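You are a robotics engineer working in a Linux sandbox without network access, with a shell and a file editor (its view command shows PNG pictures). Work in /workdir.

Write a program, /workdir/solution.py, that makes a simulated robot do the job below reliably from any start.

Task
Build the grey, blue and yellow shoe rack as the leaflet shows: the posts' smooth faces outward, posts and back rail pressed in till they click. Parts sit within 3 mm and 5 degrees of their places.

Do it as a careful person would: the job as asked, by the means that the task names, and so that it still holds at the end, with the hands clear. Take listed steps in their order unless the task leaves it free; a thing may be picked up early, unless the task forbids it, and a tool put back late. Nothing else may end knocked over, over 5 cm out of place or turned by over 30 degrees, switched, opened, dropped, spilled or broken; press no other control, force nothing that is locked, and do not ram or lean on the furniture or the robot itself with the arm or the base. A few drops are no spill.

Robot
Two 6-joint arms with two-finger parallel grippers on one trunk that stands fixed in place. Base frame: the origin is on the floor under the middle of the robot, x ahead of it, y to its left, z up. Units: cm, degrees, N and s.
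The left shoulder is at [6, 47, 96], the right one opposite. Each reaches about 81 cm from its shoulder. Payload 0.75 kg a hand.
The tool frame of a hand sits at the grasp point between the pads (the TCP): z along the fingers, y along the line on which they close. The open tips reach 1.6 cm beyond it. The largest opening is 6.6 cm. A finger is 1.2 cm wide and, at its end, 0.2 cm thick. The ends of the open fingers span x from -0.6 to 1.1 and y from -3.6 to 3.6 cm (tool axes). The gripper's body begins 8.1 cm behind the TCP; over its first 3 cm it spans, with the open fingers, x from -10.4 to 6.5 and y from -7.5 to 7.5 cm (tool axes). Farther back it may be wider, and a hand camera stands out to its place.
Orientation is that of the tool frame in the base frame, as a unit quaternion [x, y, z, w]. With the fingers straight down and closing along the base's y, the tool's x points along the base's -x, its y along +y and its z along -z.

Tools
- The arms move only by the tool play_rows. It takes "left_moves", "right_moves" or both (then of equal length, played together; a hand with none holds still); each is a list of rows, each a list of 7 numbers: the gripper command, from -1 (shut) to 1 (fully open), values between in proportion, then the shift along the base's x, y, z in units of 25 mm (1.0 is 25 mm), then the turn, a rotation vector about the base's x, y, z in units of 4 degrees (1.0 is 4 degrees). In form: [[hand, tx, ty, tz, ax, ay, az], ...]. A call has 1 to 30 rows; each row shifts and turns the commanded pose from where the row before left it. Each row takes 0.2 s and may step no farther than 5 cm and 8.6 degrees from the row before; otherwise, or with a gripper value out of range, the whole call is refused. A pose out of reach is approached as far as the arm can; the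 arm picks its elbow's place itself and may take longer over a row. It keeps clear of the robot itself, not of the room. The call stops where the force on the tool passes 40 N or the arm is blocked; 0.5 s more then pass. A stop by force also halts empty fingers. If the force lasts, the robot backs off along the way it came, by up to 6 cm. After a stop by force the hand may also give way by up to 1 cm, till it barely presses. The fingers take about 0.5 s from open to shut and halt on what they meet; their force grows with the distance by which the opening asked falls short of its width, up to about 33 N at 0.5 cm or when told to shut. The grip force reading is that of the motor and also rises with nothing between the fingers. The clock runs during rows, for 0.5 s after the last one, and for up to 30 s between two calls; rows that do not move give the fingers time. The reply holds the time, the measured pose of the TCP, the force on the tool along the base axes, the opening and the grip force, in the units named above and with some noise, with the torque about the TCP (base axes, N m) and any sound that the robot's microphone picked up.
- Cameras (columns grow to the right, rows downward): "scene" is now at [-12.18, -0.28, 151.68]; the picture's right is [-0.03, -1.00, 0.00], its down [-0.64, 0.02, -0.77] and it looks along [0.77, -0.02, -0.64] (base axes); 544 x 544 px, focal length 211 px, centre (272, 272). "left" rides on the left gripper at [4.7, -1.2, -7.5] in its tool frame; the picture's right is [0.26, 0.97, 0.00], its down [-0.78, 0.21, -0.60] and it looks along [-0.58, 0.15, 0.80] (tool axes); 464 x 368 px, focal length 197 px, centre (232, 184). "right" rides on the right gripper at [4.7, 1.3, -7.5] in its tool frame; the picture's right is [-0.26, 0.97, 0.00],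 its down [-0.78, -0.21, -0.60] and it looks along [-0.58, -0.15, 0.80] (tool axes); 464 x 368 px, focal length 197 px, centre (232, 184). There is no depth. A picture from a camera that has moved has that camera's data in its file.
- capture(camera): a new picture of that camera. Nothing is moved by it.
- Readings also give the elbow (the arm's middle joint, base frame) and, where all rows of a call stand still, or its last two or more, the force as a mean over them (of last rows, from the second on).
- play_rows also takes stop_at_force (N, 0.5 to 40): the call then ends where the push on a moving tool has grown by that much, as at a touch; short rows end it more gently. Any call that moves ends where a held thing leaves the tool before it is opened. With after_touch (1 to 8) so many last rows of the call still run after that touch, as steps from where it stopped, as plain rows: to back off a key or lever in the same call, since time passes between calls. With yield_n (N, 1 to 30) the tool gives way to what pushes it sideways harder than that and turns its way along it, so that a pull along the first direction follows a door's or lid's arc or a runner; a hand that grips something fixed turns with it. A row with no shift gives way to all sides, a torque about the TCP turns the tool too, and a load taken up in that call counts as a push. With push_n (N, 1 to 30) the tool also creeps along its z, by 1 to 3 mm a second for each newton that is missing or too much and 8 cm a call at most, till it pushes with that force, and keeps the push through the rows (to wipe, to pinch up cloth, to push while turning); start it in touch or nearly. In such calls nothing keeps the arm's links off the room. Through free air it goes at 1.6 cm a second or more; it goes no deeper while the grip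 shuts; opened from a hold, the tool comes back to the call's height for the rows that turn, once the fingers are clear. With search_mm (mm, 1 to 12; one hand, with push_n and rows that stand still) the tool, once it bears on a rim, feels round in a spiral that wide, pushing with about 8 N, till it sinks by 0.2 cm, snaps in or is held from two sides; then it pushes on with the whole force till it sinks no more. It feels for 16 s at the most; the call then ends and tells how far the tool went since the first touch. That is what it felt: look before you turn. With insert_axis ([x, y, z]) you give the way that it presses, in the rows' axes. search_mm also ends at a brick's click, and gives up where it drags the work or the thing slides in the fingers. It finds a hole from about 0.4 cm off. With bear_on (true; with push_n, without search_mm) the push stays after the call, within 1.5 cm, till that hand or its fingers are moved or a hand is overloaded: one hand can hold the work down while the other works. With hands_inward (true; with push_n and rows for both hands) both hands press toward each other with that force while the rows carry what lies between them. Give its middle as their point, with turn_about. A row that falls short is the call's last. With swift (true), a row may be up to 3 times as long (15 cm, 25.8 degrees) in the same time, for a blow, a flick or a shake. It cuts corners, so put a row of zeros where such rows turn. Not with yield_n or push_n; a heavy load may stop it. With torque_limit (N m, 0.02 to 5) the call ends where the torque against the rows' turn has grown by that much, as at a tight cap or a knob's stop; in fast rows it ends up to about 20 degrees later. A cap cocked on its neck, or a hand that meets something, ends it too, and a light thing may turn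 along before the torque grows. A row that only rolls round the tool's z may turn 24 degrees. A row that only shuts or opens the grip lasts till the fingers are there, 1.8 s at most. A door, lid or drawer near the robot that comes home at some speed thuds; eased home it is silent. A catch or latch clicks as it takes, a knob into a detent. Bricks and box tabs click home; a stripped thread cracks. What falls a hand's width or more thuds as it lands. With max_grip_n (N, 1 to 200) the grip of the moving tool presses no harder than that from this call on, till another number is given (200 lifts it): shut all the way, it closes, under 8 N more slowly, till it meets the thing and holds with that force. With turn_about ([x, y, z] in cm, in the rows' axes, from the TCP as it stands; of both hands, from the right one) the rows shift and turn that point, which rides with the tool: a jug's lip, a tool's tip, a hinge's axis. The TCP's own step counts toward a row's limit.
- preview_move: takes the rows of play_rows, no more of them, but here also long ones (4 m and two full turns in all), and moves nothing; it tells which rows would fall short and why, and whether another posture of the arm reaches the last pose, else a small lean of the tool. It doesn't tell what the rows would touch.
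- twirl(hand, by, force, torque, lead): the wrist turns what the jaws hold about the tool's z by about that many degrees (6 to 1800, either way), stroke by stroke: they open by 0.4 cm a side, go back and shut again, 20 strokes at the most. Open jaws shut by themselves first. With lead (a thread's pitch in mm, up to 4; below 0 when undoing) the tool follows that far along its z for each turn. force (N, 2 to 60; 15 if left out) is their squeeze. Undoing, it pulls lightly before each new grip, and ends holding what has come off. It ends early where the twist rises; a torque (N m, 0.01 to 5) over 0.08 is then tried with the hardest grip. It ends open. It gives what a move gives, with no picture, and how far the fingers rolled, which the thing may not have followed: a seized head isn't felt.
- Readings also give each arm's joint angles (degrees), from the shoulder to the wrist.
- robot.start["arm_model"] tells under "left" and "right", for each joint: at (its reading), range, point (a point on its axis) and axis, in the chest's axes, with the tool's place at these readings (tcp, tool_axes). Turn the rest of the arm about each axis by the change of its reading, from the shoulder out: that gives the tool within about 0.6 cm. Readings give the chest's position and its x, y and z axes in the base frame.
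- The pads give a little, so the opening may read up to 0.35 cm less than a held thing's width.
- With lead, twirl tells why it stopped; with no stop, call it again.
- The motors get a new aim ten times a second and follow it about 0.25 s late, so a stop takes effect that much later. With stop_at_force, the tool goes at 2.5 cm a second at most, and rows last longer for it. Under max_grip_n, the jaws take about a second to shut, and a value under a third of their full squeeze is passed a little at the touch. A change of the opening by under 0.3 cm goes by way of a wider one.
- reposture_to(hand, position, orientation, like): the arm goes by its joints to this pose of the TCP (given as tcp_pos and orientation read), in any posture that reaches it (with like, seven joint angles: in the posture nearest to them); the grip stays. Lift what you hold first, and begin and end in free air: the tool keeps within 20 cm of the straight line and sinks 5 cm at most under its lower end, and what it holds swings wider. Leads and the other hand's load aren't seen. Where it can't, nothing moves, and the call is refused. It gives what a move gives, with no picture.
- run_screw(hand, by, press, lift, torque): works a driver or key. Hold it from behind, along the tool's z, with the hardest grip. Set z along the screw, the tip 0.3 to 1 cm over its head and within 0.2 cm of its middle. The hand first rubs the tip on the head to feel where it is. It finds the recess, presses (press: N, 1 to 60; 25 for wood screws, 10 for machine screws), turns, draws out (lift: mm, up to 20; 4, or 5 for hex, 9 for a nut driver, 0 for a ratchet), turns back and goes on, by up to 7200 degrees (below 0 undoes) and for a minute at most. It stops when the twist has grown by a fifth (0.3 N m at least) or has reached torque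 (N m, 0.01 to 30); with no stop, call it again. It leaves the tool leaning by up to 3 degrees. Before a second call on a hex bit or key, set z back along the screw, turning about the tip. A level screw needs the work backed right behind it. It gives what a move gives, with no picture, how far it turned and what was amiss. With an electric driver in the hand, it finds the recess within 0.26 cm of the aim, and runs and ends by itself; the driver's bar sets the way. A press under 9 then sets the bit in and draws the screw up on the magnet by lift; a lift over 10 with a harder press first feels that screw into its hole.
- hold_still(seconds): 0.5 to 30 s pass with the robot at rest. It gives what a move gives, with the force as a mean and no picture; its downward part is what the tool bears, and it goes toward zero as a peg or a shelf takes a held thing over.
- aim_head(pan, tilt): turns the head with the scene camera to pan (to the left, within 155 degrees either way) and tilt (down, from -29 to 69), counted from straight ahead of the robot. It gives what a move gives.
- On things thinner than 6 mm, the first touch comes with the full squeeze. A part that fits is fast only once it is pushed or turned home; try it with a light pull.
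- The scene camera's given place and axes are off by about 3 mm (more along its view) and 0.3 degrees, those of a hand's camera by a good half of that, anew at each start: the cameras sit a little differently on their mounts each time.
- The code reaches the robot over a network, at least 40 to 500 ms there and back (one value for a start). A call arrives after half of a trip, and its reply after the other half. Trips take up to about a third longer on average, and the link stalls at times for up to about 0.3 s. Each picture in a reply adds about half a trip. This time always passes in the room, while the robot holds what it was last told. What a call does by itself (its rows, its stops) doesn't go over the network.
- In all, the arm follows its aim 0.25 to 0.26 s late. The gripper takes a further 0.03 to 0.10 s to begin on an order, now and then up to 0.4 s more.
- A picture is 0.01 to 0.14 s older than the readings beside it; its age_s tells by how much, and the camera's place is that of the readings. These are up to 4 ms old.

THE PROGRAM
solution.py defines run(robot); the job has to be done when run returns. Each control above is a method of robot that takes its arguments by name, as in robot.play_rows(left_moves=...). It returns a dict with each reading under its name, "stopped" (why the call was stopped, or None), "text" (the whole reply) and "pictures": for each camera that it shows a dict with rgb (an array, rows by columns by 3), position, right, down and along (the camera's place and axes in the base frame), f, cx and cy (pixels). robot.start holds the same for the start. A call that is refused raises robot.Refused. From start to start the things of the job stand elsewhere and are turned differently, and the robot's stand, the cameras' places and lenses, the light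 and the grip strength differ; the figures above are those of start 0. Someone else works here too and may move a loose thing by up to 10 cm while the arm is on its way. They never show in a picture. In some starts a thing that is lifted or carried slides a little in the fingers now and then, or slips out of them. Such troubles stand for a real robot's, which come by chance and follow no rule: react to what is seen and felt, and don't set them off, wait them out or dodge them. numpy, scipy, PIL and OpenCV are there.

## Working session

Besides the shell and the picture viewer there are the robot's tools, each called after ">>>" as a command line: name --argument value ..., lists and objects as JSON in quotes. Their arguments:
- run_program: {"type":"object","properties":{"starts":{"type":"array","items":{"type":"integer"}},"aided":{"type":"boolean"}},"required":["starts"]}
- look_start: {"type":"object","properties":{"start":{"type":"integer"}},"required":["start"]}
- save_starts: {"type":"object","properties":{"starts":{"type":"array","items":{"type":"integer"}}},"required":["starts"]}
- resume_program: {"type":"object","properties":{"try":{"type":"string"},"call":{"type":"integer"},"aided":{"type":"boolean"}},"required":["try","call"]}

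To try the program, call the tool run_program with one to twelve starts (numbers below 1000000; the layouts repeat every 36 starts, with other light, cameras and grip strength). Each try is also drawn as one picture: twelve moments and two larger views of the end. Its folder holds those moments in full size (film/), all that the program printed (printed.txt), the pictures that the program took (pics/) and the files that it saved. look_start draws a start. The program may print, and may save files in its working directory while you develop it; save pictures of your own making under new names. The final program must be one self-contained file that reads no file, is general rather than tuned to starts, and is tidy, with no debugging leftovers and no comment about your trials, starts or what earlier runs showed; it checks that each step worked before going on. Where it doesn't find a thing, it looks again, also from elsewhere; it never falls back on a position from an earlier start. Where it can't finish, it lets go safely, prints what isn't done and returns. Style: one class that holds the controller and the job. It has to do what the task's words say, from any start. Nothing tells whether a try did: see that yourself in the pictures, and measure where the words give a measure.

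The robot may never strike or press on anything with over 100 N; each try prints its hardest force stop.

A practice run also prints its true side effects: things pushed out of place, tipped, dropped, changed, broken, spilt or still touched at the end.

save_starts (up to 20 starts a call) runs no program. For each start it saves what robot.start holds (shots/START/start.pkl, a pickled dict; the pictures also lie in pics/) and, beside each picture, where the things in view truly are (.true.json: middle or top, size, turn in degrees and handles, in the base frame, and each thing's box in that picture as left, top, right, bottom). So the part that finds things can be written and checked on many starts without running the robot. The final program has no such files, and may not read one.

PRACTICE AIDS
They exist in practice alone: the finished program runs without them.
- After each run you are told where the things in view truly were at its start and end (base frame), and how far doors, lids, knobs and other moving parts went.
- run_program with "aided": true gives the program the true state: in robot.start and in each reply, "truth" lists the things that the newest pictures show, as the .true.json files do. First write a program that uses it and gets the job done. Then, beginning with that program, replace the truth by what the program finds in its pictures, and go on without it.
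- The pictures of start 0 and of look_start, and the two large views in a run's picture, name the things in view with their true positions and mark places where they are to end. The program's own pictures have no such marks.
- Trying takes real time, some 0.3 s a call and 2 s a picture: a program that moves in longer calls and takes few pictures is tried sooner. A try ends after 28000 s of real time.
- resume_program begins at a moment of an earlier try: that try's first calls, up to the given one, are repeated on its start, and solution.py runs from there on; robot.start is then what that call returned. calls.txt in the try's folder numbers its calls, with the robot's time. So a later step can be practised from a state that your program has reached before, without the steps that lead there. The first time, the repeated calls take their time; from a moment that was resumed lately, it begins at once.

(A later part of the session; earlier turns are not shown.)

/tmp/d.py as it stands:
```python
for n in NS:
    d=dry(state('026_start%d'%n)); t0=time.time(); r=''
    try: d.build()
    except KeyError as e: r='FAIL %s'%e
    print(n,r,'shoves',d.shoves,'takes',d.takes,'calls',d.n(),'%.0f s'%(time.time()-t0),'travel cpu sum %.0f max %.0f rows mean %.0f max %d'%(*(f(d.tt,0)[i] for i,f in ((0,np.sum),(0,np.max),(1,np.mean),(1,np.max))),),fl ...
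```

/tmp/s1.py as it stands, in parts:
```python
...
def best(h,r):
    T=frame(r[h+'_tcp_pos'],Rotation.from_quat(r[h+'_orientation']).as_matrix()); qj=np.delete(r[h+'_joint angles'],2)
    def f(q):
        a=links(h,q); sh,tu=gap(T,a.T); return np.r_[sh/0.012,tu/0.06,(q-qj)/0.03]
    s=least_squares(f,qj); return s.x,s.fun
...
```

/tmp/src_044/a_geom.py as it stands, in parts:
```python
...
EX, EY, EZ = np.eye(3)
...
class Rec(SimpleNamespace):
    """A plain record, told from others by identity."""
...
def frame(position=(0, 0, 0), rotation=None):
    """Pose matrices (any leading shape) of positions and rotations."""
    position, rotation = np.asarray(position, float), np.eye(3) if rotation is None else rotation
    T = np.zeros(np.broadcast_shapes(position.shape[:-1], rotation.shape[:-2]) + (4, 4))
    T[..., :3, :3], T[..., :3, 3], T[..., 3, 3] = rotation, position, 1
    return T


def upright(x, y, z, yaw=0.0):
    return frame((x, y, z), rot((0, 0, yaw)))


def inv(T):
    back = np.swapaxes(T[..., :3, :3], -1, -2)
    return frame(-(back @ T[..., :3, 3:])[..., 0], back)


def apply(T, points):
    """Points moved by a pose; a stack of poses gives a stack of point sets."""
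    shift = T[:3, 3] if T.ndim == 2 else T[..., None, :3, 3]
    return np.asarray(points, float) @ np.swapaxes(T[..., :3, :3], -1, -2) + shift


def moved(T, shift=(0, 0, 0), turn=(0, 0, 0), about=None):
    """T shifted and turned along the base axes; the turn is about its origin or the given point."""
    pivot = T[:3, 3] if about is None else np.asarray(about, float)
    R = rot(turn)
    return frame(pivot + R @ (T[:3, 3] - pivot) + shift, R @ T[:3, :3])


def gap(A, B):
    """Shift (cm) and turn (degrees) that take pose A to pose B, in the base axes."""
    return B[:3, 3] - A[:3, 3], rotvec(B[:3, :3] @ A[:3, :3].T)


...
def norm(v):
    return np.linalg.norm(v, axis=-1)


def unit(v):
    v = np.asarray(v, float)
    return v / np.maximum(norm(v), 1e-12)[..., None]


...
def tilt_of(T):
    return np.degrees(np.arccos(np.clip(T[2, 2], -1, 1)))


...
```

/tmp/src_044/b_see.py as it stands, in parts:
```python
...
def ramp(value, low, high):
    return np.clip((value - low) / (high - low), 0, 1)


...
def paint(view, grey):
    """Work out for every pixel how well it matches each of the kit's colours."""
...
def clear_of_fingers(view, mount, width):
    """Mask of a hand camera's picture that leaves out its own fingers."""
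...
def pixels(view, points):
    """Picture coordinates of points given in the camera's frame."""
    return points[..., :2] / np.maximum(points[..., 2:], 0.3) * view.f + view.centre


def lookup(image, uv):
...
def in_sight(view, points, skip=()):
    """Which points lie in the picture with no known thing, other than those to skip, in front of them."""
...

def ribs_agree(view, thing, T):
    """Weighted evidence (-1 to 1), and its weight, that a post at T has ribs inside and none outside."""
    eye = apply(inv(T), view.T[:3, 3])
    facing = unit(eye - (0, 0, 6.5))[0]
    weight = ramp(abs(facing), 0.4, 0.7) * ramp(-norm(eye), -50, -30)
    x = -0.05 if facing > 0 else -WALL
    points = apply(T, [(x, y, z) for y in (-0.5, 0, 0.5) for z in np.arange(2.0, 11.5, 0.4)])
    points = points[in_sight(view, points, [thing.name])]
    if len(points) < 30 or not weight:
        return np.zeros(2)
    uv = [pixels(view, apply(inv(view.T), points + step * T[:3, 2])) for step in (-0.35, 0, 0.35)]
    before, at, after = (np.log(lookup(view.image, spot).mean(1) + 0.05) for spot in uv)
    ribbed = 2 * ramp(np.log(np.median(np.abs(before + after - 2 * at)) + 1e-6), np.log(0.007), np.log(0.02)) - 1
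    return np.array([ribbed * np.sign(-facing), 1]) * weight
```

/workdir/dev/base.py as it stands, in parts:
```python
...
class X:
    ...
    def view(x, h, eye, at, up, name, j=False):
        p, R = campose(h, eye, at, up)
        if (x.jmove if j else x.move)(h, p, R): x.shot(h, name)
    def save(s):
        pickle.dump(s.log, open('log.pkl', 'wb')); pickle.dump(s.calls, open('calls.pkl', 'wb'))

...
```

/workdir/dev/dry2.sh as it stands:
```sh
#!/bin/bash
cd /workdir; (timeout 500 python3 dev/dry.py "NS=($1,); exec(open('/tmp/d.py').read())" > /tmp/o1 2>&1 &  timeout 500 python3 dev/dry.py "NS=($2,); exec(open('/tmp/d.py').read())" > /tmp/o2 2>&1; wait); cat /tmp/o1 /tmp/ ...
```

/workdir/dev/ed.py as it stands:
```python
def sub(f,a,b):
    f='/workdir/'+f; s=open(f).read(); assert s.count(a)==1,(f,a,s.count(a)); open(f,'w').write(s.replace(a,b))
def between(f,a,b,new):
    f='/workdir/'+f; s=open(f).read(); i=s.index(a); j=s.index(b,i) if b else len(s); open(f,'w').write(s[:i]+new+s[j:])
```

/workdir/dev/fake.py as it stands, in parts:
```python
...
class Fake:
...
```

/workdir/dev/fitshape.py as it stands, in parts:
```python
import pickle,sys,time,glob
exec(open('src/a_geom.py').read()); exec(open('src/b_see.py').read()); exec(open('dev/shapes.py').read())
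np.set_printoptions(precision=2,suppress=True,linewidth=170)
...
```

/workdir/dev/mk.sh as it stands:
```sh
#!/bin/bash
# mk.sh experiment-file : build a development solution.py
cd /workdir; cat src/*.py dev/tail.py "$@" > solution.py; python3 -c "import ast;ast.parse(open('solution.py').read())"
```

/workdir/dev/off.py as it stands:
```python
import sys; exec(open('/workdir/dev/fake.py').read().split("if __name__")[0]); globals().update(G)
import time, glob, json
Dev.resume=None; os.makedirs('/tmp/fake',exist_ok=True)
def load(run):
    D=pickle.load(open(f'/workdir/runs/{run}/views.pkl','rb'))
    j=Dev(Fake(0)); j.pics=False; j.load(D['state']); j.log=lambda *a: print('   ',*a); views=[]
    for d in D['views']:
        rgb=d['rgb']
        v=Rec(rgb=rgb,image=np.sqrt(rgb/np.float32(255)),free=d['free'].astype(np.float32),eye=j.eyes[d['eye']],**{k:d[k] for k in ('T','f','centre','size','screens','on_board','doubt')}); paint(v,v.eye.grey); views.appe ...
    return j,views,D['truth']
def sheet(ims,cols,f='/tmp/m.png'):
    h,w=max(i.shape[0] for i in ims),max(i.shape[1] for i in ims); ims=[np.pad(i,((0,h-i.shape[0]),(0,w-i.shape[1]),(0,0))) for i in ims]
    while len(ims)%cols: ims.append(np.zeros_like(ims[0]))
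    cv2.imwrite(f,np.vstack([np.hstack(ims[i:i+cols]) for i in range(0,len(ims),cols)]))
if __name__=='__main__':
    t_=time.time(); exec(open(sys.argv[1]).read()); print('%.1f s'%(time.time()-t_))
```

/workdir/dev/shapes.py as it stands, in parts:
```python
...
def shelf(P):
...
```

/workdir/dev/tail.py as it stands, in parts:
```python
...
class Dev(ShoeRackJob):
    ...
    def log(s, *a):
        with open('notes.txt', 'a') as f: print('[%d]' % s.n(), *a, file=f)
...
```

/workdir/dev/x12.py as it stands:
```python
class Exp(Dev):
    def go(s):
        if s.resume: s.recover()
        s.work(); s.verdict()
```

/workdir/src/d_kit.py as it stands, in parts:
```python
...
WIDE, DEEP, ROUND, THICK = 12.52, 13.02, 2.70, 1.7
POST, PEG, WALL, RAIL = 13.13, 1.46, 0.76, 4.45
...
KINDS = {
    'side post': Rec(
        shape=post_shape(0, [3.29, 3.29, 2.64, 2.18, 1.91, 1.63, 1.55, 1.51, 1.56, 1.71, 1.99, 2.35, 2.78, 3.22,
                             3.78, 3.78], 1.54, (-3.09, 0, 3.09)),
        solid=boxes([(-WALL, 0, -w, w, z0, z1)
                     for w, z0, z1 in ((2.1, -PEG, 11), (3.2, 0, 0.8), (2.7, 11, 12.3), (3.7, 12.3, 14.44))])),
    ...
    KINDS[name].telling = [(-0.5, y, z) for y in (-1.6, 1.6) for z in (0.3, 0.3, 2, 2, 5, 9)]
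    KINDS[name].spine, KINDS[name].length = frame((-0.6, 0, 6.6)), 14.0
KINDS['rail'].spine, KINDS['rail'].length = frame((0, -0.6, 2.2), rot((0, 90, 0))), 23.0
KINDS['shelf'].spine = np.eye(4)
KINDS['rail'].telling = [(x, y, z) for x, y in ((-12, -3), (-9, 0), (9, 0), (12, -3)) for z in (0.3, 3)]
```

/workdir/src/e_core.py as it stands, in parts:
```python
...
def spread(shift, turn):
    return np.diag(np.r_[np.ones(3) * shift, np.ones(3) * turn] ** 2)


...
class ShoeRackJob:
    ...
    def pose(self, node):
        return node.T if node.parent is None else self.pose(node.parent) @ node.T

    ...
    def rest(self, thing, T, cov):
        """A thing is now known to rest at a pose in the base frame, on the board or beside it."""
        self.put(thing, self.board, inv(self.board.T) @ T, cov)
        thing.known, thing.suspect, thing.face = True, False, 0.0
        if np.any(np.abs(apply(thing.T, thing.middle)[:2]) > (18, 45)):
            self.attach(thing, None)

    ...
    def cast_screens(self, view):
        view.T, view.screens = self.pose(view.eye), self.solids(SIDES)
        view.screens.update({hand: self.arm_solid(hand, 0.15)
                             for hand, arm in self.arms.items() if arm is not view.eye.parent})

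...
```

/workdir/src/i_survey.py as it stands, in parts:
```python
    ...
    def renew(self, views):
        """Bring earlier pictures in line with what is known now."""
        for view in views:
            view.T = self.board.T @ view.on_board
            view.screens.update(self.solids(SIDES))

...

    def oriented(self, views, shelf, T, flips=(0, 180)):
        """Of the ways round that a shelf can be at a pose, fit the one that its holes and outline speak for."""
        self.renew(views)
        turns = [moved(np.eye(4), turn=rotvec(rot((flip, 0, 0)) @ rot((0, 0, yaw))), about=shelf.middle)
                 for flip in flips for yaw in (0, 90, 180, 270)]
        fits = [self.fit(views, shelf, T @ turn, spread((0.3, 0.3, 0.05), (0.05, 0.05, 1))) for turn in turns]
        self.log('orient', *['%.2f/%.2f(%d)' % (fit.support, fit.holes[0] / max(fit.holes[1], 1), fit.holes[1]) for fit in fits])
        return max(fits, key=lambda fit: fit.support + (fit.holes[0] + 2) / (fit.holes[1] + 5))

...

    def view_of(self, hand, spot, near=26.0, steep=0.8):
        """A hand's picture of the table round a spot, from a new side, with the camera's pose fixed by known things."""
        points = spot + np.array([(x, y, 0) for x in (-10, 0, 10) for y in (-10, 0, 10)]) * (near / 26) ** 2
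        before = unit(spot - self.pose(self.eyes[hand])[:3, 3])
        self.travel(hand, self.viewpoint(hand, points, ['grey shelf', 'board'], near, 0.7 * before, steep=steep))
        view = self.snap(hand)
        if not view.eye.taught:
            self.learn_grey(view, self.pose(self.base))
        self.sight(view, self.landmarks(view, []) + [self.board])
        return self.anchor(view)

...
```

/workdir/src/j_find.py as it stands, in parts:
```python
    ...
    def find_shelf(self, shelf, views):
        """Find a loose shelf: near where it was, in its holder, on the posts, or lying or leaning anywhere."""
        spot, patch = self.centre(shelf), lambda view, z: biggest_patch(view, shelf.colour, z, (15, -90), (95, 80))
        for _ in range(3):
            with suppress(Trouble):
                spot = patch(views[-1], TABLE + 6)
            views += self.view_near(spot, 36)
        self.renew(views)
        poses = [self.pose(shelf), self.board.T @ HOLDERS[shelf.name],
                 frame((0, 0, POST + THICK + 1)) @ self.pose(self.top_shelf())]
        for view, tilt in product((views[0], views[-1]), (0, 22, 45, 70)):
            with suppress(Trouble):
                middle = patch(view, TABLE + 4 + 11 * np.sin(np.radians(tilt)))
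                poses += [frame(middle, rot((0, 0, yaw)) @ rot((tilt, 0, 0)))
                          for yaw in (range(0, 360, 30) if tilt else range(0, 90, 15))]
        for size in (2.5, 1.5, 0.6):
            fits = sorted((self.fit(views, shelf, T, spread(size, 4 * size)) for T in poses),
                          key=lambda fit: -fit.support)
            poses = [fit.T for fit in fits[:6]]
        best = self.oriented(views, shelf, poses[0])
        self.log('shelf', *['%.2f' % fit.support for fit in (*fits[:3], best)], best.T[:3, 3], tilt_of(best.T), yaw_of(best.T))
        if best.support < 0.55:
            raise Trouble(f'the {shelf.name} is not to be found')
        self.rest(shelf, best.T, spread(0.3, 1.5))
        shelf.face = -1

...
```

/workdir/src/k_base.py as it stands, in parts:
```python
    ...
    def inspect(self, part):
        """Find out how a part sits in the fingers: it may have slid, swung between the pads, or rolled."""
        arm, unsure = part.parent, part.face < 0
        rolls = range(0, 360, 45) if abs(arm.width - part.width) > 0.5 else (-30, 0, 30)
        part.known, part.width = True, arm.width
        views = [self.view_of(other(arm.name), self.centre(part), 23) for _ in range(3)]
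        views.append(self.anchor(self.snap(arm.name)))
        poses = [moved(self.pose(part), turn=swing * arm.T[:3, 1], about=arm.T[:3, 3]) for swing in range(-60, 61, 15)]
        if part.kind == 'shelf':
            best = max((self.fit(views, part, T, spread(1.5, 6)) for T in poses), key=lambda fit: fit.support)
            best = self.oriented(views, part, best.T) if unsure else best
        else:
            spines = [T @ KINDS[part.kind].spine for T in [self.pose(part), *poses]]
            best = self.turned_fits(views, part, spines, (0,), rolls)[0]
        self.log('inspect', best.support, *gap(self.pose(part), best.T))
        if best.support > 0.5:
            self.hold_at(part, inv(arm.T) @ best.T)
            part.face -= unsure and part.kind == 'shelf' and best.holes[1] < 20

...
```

```bash
cd /workdir && ls runs/045_start1022/dbg | tr '\n' ' '; cat dev/dv.py; ls runs/045_start1029/dbg | tr '\n' ' '
```

```text
006.jpg 006.png 008.jpg 008.png 010.jpg 010.png 012.jpg 012.png 015.jpg 015.png 017.jpg 017.png 019.jpg 019.png 021.jpg 021.png 023.jpg 023.png 026.jpg 026.png 028.jpg 028.png 031.jpg 031.png 038.jpg 038.png 044.png 045.png 048.jpg 048.png 050.jpg 050.png 052.jpg 052.png 054.jpg 054.png 060.png 062.jpg 062.png 068.png 070.jpg 070.png 078.jpg 078.png 083.jpg 083.png 093.png 096.jpg 096.png 098.jpg 098.png 100.jpg 100.png 101.png 105.jpg 105.png """dv.py run n1,n2,... cols [zoom cx cy]: montage of debug pictures"""
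import cv2,sys,numpy as np,glob
ims=[]
for a in sys.argv[2].split(','):
    run,a=a.split(':') if ':' in a else (sys.argv[1],a)
    raw=a.endswith('r'); a=a.rstrip('r')
    f=f'/workdir/runs/{run}/dbg/{int(a):03d}.png' if raw else f'/workdir/runs/{run}/dbg/{int(a):03d}.jpg'
    im=cv2.imread(f)
    if im is None: print('no',f); continue
    if im.shape[0]>400: im=cv2.resize(im[110:326,136:408],(464,368),interpolation=cv2.INTER_CUBIC)
    else: im=np.ascontiguousarray(im[::-1,::-1])
    if len(sys.argv)>4:
        z=float(sys.argv[4]); c=(float(sys.argv[5]),float(sys.argv[6])) if len(sys.argv)>5 else (232,240)
        im=cv2.resize(cv2.getRectSubPix(im,(int(464/z),int(368/z)),c),(464,368),interpolation=cv2.INTER_CUBIC)
    cv2.putText(im,a,(5,20),0,0.6,(0,255,0),2); ims.append(im)
cols=int(sys.argv[3])
while len(ims)%cols: ims.append(np.zeros_like(ims[0]))
cv2.imwrite('/tmp/m.png',np.vstack([np.hstack(ims[i:i+cols]) for i in range(0,len(ims),cols)]))
006.jpg 006.png 008.jpg 008.png 010.jpg 010.png 012.jpg 012.png 015.jpg 015.png 017.jpg 017.png 019.jpg 019.png 021.jpg 021.png 023.jpg 023.png 026.jpg 026.png 029.jpg 029.png 031.jpg 031.png 033.jpg 033.png 036.jpg 036.png 038.jpg 038.png 041.jpg 041.png 049.jpg 049.png 054.png 055.png 058.jpg 058.png 061.jpg 061.png 063.jpg 063.png 067.jpg 067.png 073.jpg 073.png 078.jpg 078.png 089.png 092.jpg 092.png 094.jpg 094.png 096.jpg 096.png 097.png 101.jpg 101.png 
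```

```bash
cd /workdir && python3 dev/dv.py 045_start1022 48r,50r,52r,96r,98r,100r,045_start1029:58r,045_start1029:92r,045_start1029:94r 3
```

```text
(no output)
```

View /tmp/m.png

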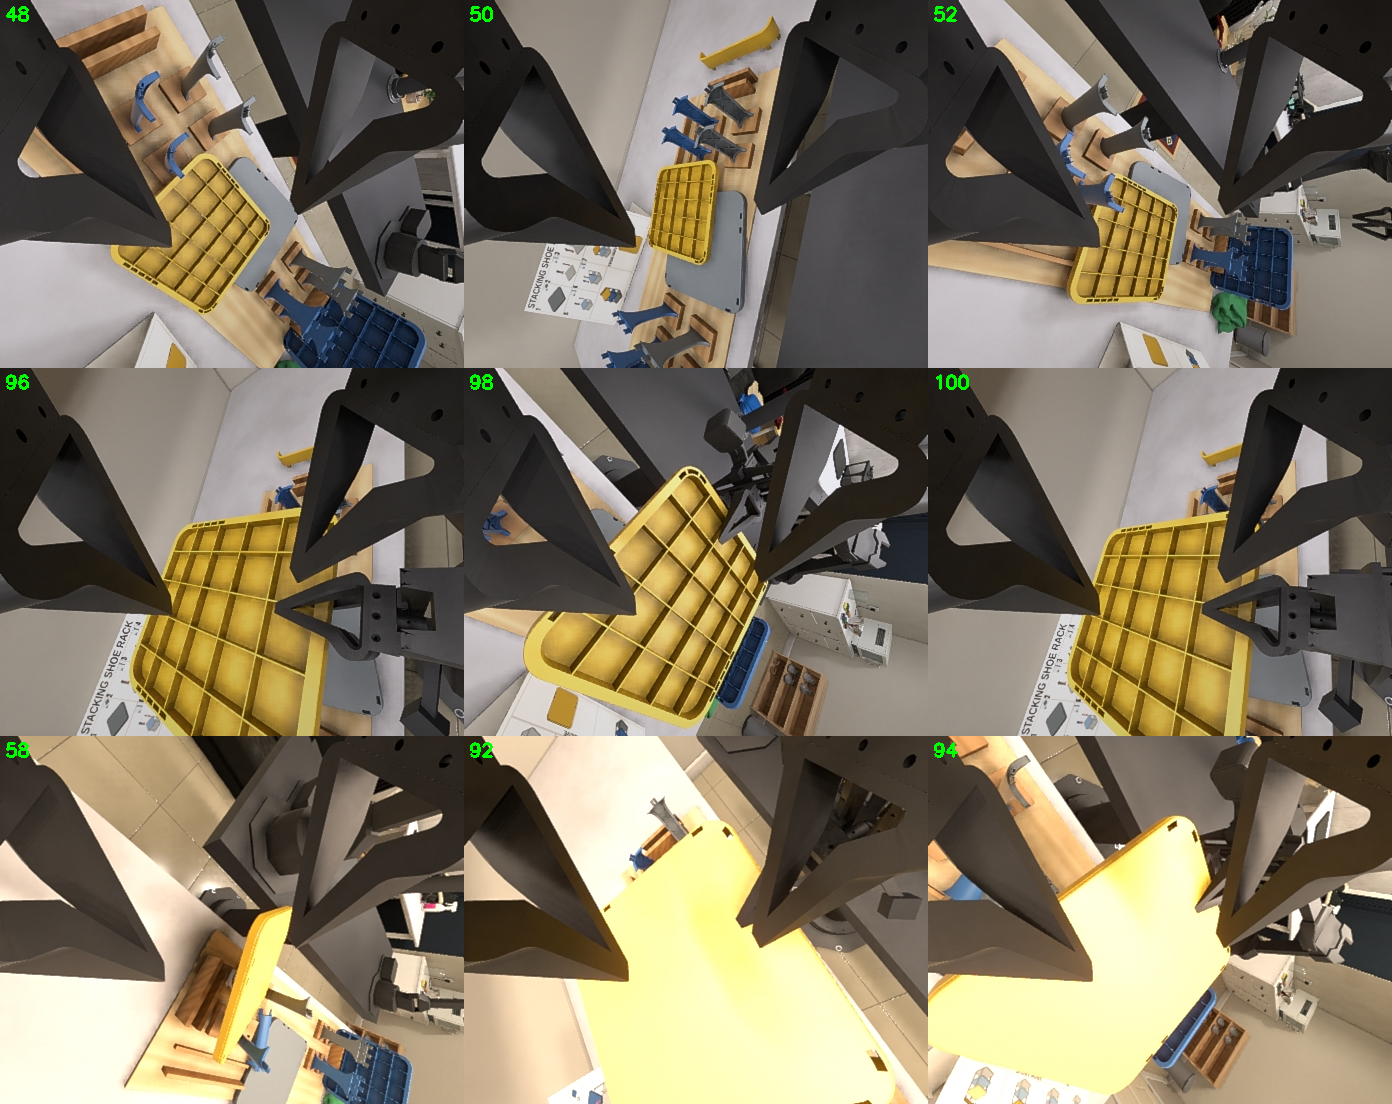

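```bash
cd /workdir && cat dev/plan.py | head -40; ls runs/045_*/views*.pkl | grep -v -E "1008|1010"; grep -n "def load_views\|def views_of" dev/*.py
```

```text
exec(open('/workdir/dev/off.py').read().split("if __name__=='__main__':\n    t_")[0])
def show(j,th,plan):
    g=grips_of(th.kind); return '%.1f '%plan.cost+' > '.join('%s(%.0f,%.0f,%.0f|%s w%.0f)'%(h[0],*g.T[i][:3,3],' '.join('%.1f'%v for v in g.T[i][:3,2]),g.width[i]) for h,i in [(x.hand,x.grip) for x in plan.steps])
def state(run,n=None):
    j=Dev(Fake(0)); j.pics=False; j.log=lambda *a: 0
    if n is None: j.load(pickle.load(open(f'/workdir/runs/{run}/views.pkl','rb'))['state'])
    else: S=pickle.load(open(f'/workdir/runs/{run}/log.pkl','rb'))['states']; j.load(S[n] if n in S else S[-n-1][2])
    return j
def holders(bx,by):
    j=state('026_start5'); j.board.T=upright(bx,by,74.9)
    for n,T in HOLDERS.items(): j.things[n].T=T
    return j
def goals_for(th,T): return [T,T@leant(KINDS[th.kind].entries[0],.5)] if th.kind!='shelf' else [T,frame(3*EZ)@T]
def sim(j,tag,verbose=False,dx=-4,dy=3,yaw=90):
    W=j.board.T; j.base.T=upright(dx,np.clip(-W[1,3],-dy,dy),1.7,yaw); S=j.pose(j.base); out=[]
    def do(names,sites):
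        names=list(names); sites=list(sites)
        while names:
            best=None
            for nm in names:
                for i,T in enumerate(sites):
                    try: p=j.plan_grips(j.things[nm],goals_for(j.things[nm],T))
                    except Trouble: continue
                    if best is None or p.cost<best[0].cost: best=p,nm,i
            if best is None:
                nm,i=names[0],0; th=j.things[nm]; pick=min(j.pick_costs(h,th,3)[0].min() for h in SIDES); put=min(j.tool_costs(h,th,goals_for(th,sites[0]),grips_of(th.kind).T,grips_of(th.kind).width).min() for h in SIDES)
                out.append(' -%s%s'%('p' if pick>99 else '-','g' if put>99 else '-')); verbose and print(' ',nm,'none')
            else: p,nm,i=best; out.append('%4.1f'%p.cost); verbose and print(' ',nm,(inv(W)@sites[i])[:2,3].round(),show(j,j.things[nm],p))
            j.things[nm].T=inv(W)@sites.pop(i); names.remove(nm)
    for c,nx in (('grey','blue'),('blue','yellow')):
        do([f'{c} corner post {i}' for i in (1,2)],[S@corner_site(s) for s in (1,-1)])
        do([f'{c} side post {i}' for i in (1,2)],[S@side_site(s) for s in (1,-1)])
        S=S@frame((0,0,14.83)); do([nx+' shelf'],[S]); out.append('|')
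    do(['yellow rail'],[S@frame((0,DEEP,0))])
    print(tag,W[:2,3].round(0),' '.join(out),flush=True)
if __name__=='__main__':
    t_=time.time(); exec(sys.argv[1]); print('%.1f s'%(time.time()-t_))
runs/045_start1009/views59.pkl
runs/045_start1012/views55.pkl
runs/045_start1013/views58.pkl
runs/045_start1014/views52.pkl
runs/045_start1020/views61.pkl
runs/045_start1022/views52.pkl
runs/045_start1026/views47.pkl
runs/045_start1029/views63.pkl
```

```bash
cd /workdir && cat dev/off.py | head -50
```

```text
import sys; exec(open('/workdir/dev/fake.py').read().split("if __name__")[0]); globals().update(G)
import time, glob, json
Dev.resume=None; os.makedirs('/tmp/fake',exist_ok=True)
def load(run):
    D=pickle.load(open(f'/workdir/runs/{run}/views.pkl','rb'))
    j=Dev(Fake(0)); j.pics=False; j.load(D['state']); j.log=lambda *a: print('   ',*a); views=[]
    for d in D['views']:
        rgb=d['rgb']
        v=Rec(rgb=rgb,image=np.sqrt(rgb/np.float32(255)),free=d['free'].astype(np.float32),eye=j.eyes[d['eye']],**{k:d[k] for k in ('T','f','centre','size','screens','on_board','doubt')}); paint(v,v.eye.grey); views.append(v)
    return j,views,D['truth']
def sheet(ims,cols,f='/tmp/m.png'):
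    h,w=max(i.shape[0] for i in ims),max(i.shape[1] for i in ims); ims=[np.pad(i,((0,h-i.shape[0]),(0,w-i.shape[1]),(0,0))) for i in ims]
    while len(ims)%cols: ims.append(np.zeros_like(ims[0]))
    cv2.imwrite(f,np.vstack([np.hstack(ims[i:i+cols]) for i in range(0,len(ims),cols)]))
if __name__=='__main__':
    t_=time.time(); exec(open(sys.argv[1]).read()); print('%.1f s'%(time.time()-t_))
```

```bash
cd /workdir && cat > /tmp/ribs.py <<'EOF'
rows=[]
for run in sorted(glob.glob('/workdir/runs/044_*'))[:11]:
    L=pickle.load(open(run+'/log.pkl','rb')); j=Dev(Fake(0)); j.pics=False; j.log=lambda *a:0
    for key,st in L['states'].items():
        if key>=0: continue
        cam,names,state=st; n=-key-1
        if cam=='scene': continue
        seen=[e for e in L['seen'] if e['n']==n+1]
        sights=[(e,x) for e in seen for x in e['sights'] if x['name'] in('blue shelf','yellow shelf') and x['support']>.6 and x['count']>60]
        if not sights or np.random.rand()>.35: continue
        j.load(state); im=cv2.imread(run+'/dbg/%03d.png'%(n+1))
        if im is None: continue
        rgb=im[:,:,::-1]; eye=j.eyes[cam]
        for e,x in sights[-1:]:
            v=Rec(rgb=rgb,image=np.sqrt(rgb/np.float32(255)),T=e['T'],eye=eye,**vars(eye.lens)); v.free=clear_of_fingers(v,eye.T,e['arms'][cam][2]); j.cast_screens(v); v.T=e['T']
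            T=x['T']; ey=apply(inv(T),v.T[:3,3]); facing=unit(ey)[2]
            pts=apply(T,[(a,b,0 if facing>0 else -THICK) for a in np.arange(-9,9.1,.4) for b in (-8,-4.3,0.4,4.3,8)])
            pts=pts[in_sight(v,pts,[x['name']])]
            if len(pts)<60 or abs(facing)<.25: continue
            uv=[pixels(v,apply(inv(v.T),pts+s*T[:3,0])) for s in (-.7,0,.7)]
            b,a,c=(np.log(lookup(v.image,u).mean(1)+.05) for u in uv); d=np.abs(b+c-2*a)
            rows.append((facing,norm(ey),x['name'][0]=='b',len(pts),*np.percentile(d,(50,70,85))))
R=np.array(rows); np.save('/tmp/ribs.npy',R); np.set_printoptions(precision=4)
for side in (1,-1):
    for blue in (0,1):
        r=R[(np.sign(R[:,0])==side)&(R[:,2]==blue)]
        print(side,blue,len(r),*[np.percentile(r[:,k],(0,3,50,97,100)) for k in (4,5,6)],sep='\n  ')
EOF
timeout 550 python3 dev/off.py /tmp/ribs.py
```

```text
1
  0
  71
  [0.0011 0.0011 0.0019 0.0066 0.007 ]
  [0.0017 0.0017 0.003  0.0132 0.0159]
  [0.0023 0.0024 0.0041 0.0405 0.0629]
1
  1
  64
  [0.0019 0.0022 0.0037 0.0071 0.0077]
  [0.0029 0.0032 0.0059 0.0106 0.0153]
  [0.004  0.0047 0.0086 0.022  0.0452]
-1
  0
  8
  [0.0834 0.0863 0.1219 0.2025 0.2114]
  [0.1487 0.1501 0.1951 0.321  0.3391]
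  [0.1912 0.1945 0.3209 0.4361 0.4576]
-1
  1
  3
  [0.0863 0.0871 0.0989 0.1459 0.1489]
  [0.1758 0.1776 0.2066 0.2602 0.2636]
  [0.3589 0.3599 0.3752 0.4576 0.4628]
3.6 s
```

```bash
cd /workdir && cat > /tmp/e.py <<'EOF'
exec(open('/workdir/dev/ed.py').read())
s=open('src/b_see.py').read()
i=s.index('def ribs_agree')
s=s[:i]+'''def ribs_agree(view, thing, T):
    """Weighted evidence (-1 to 1), and its weight, that a post or shelf at T is smooth in front and ribbed behind."""
    face, eye = KINDS[thing.kind].face, apply(inv(T), view.T[:3, 3])
    facing = unit(face.points.mean(0) - eye) @ unit(face.through)
    weight = ramp(abs(facing), 0.4, 0.7) * ramp(-norm(eye), -50, -30)
    points = face.points + face.through * (facing < 0)
    points = points[in_sight(view, apply(T, points), [thing.name])]
    if len(points) < 30 or not weight:
        return np.zeros(2)
    uv = [pixels(view, apply(inv(view.T) @ T, points + k * face.step)) for k in (-1, 0, 1)]
    before, at, after = (np.log(lookup(view.image, spot).mean(1) + 0.05) for spot in uv)
    ribbed = 2 * ramp(np.log(np.median(np.abs(before + after - 2 * at)) + 1e-6), np.log(0.007), np.log(0.02)) - 1
    return np.array([ribbed * np.sign(-facing), 1]) * weight
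'''
open('src/b_see.py','w').write(s)
sub('src/d_kit.py','''    KINDS[name].spine, KINDS[name].length = frame((-0.6, 0, 6.6)), 14.0
''','''    KINDS[name].spine, KINDS[name].length = frame((-0.6, 0, 6.6)), 14.0
    KINDS[name].face = Rec(points=np.array(list(product([-0.05], (-0.5, 0, 0.5), np.arange(2.0, 11.5, 0.4)))),
                           through=(0.05 - WALL) * EX, step=0.35 * EZ)
KINDS['shelf'].face = Rec(points=np.array(list(product(np.arange(-9, 9.1, 0.4), range(-8, 9, 4), [0]))),
                          through=-THICK * EZ, step=0.7 * EX)
''')
between('src/i_survey.py','    def oriented(','    def view_of(','''    def oriented(self, views, shelf, T):
        """Of the four ways that a shelf can be turned at a pose, fit the one that its holes and outline speak for."""
        self.renew(views)
        fits = [self.fit(views, shelf, T @ upright(0, 0, 0, yaw), spread((0.3, 0.3, 0.05), (0.05, 0.05, 1)))
                for yaw in (0, 90, 180, 270)]
        for fit in fits:
            fit.merit = fit.support + (fit.holes[0] + 2) / (fit.holes[1] + 5)
        self.log('orient', *['%.2f/%.2f(%d)' % (fit.support, fit.holes[0] / max(fit.holes[1], 1), fit.holes[1]) for fit in fits])
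        return max(fits, key=lambda fit: fit.merit)

    def either_way_up(self, views, shelf, T):
        """Fit a shelf that may also lie upside down. Its holes go right through it; its ribs are underneath."""
        over = moved(np.eye(4), turn=(0, 180, 0), about=shelf.middle)
        fit = max((self.oriented(views, shelf, side) for side in (T, T @ over)), key=lambda fit: fit.merit)
        ribs = sum(ribs_agree(s.view, shelf, s.T)[0] for s in fit.sights)
        self.log('ribs', ribs)
        fit.T, fit.sure = fit.T @ over if ribs < 0 else fit.T, abs(ribs) > 0.5 and fit.holes[1] >= 20
        return fit

    def orient_base(self, views):
        """Tell the grey shelf's back from its other sides by the holes."""
        T = self.oriented(views, self.base, self.pose(self.base)).T
        if norm(gap(T, self.pose(self.base))[1]) > 45:
            self.rest(self.base, T, spread((0.3, 0.3, 0.05), (0.05, 0.05, 1)))

''')
sub('src/j_find.py',"best = self.oriented(views, shelf, poses[0])","best = self.either_way_up(views, shelf, poses[0])")
sub('src/k_base.py',"best = self.oriented(views, part, best.T) if unsure else best","best = self.either_way_up(views, part, best.T) if unsure else best")
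sub('src/k_base.py',"part.face -= unsure and part.kind == 'shelf' and best.holes[1] < 20","part.face -= unsure and not best.sure")
sub('src/k_base.py',"arm, unsure = part.parent, part.face < 0","arm, unsure = part.parent, part.kind == 'shelf' and part.face < 0")
EOF
python3 /tmp/e.py && cat dev/ed.py && sed -n 60,90p src/i_survey.py | head -5; dev/mk.sh dev/x12.py
cat > /tmp/t.py <<'EOF'
for f in sorted(glob.glob('/workdir/runs/045_*/views*.pkl')):
    if '1008' in f or '1010' in f: continue
    D=pickle.load(open(f,'rb')); j=Dev(Fake(0)); j.pics=False; j.load(D['state']); j.log=lambda *a: a[0]=='ribs' and print('   ',*a); views=[]
    for d in D['views']:
        rgb=d['rgb']
        v=Rec(rgb=rgb,image=np.sqrt(rgb/np.float32(255)),free=d['free'].astype(np.float32),eye=j.eyes[d['eye']],**{k:d[k] for k in ('T','f','centre','size','screens','on_board','doubt')}); paint(v,v.eye.grey); views.append(v)
    sh=j.things['yellow shelf']; sh.known=False
    for v in views: v.screens.pop('yellow shelf',None)
    fit=j.either_way_up(views,sh,j.pose(sh)); t=[t for t in D['truth'] if t['name']=='yellow rack shelf'][-1]
    print(f[-22:],fit.sure,round(tilt_of(fit.T)),np.degrees(np.arctan2(fit.T[1,0],fit.T[0,0])).round(),t['tilt'],t['yaw'])
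EOF
timeout 550 python3 dev/off.py /tmp/t.py
```

```text
def sub(f,a,b):
    f='/workdir/'+f; s=open(f).read(); assert s.count(a)==1,(f,a,s.count(a)); open(f,'w').write(s.replace(a,b))
def between(f,a,b,new):
    f='/workdir/'+f; s=open(f).read(); i=s.index(a); j=s.index(b,i) if b else len(s); open(f,'w').write(s[:i]+new+s[j:])

    def find_base(self, view):
        """Find the grey shelf, or the rack by its top shelf, on the board in a picture of the head."""
        shelf, centre, bare = self.top_shelf(), self.board.T[:2, 3], not self.base.fitted
        last, on_base = self.pose(shelf), inv(self.pose(self.base)) @ self.pose(shelf)
    ribs -0.9828736990687548
_start1009/views59.pkl True 131 18.0 131 18.0
    ribs -0.5587179301341447
_start1012/views55.pkl True 138 89.0 138 89.0
    ribs 1.01312550928203
_start1013/views58.pkl True 0 -112.0 0 -112.0
    ribs -1.1096764388071927
_start1014/views52.pkl True 162 -27.0 163 -27.0
    ribs 0.5567318207563154
_start1020/views61.pkl True 0 -36.0 0 -36.0
    ribs -0.5284369093728121
_start1022/views52.pkl True 178 -172.0 178 -172.0
    ribs 0.16135104920898727
_start1026/views47.pkl False 0 -151.0 0 -151.0
    ribs 0.9213297456849245
_start1029/views63.pkl True 31 -50.0 31 -49.0
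3.3 s
```

```bash
cd /workdir && dev/mk.sh dev/x12.py && dev/dry2.sh 29,0,5,21,22 19,11,25,26,32; awk 'length>120 && !/self\.log/' src/*.py
```

```text
29  shoves 11 takes 21 calls 322 23 s travel cpu sum 5 max 1 rows mean 28 max 78
0  shoves 23 takes 24 calls 371 11 s travel cpu sum 5 max 1 rows mean 28 max 74
5  shoves 23 takes 20 calls 323 11 s travel cpu sum 5 max 0 rows mean 26 max 82
21  shoves 12 takes 19 calls 303 12 s travel cpu sum 4 max 1 rows mean 26 max 58
22  shoves 10 takes 24 calls 343 11 s travel cpu sum 4 max 0 rows mean 28 max 78
68.5 s
19  shoves 22 takes 22 calls 334 18 s travel cpu sum 4 max 0 rows mean 27 max 69
11  shoves 22 takes 24 calls 359 12 s travel cpu sum 5 max 1 rows mean 28 max 79
25  shoves 23 takes 29 calls 413 13 s travel cpu sum 5 max 1 rows mean 27 max 72
26  shoves 32 takes 30 calls 421 18 s travel cpu sum 7 max 1 rows mean 28 max 53
32  shoves 10 takes 22 calls 316 10 s travel cpu sum 5 max 0 rows mean 29 max 60
70.4 s
```

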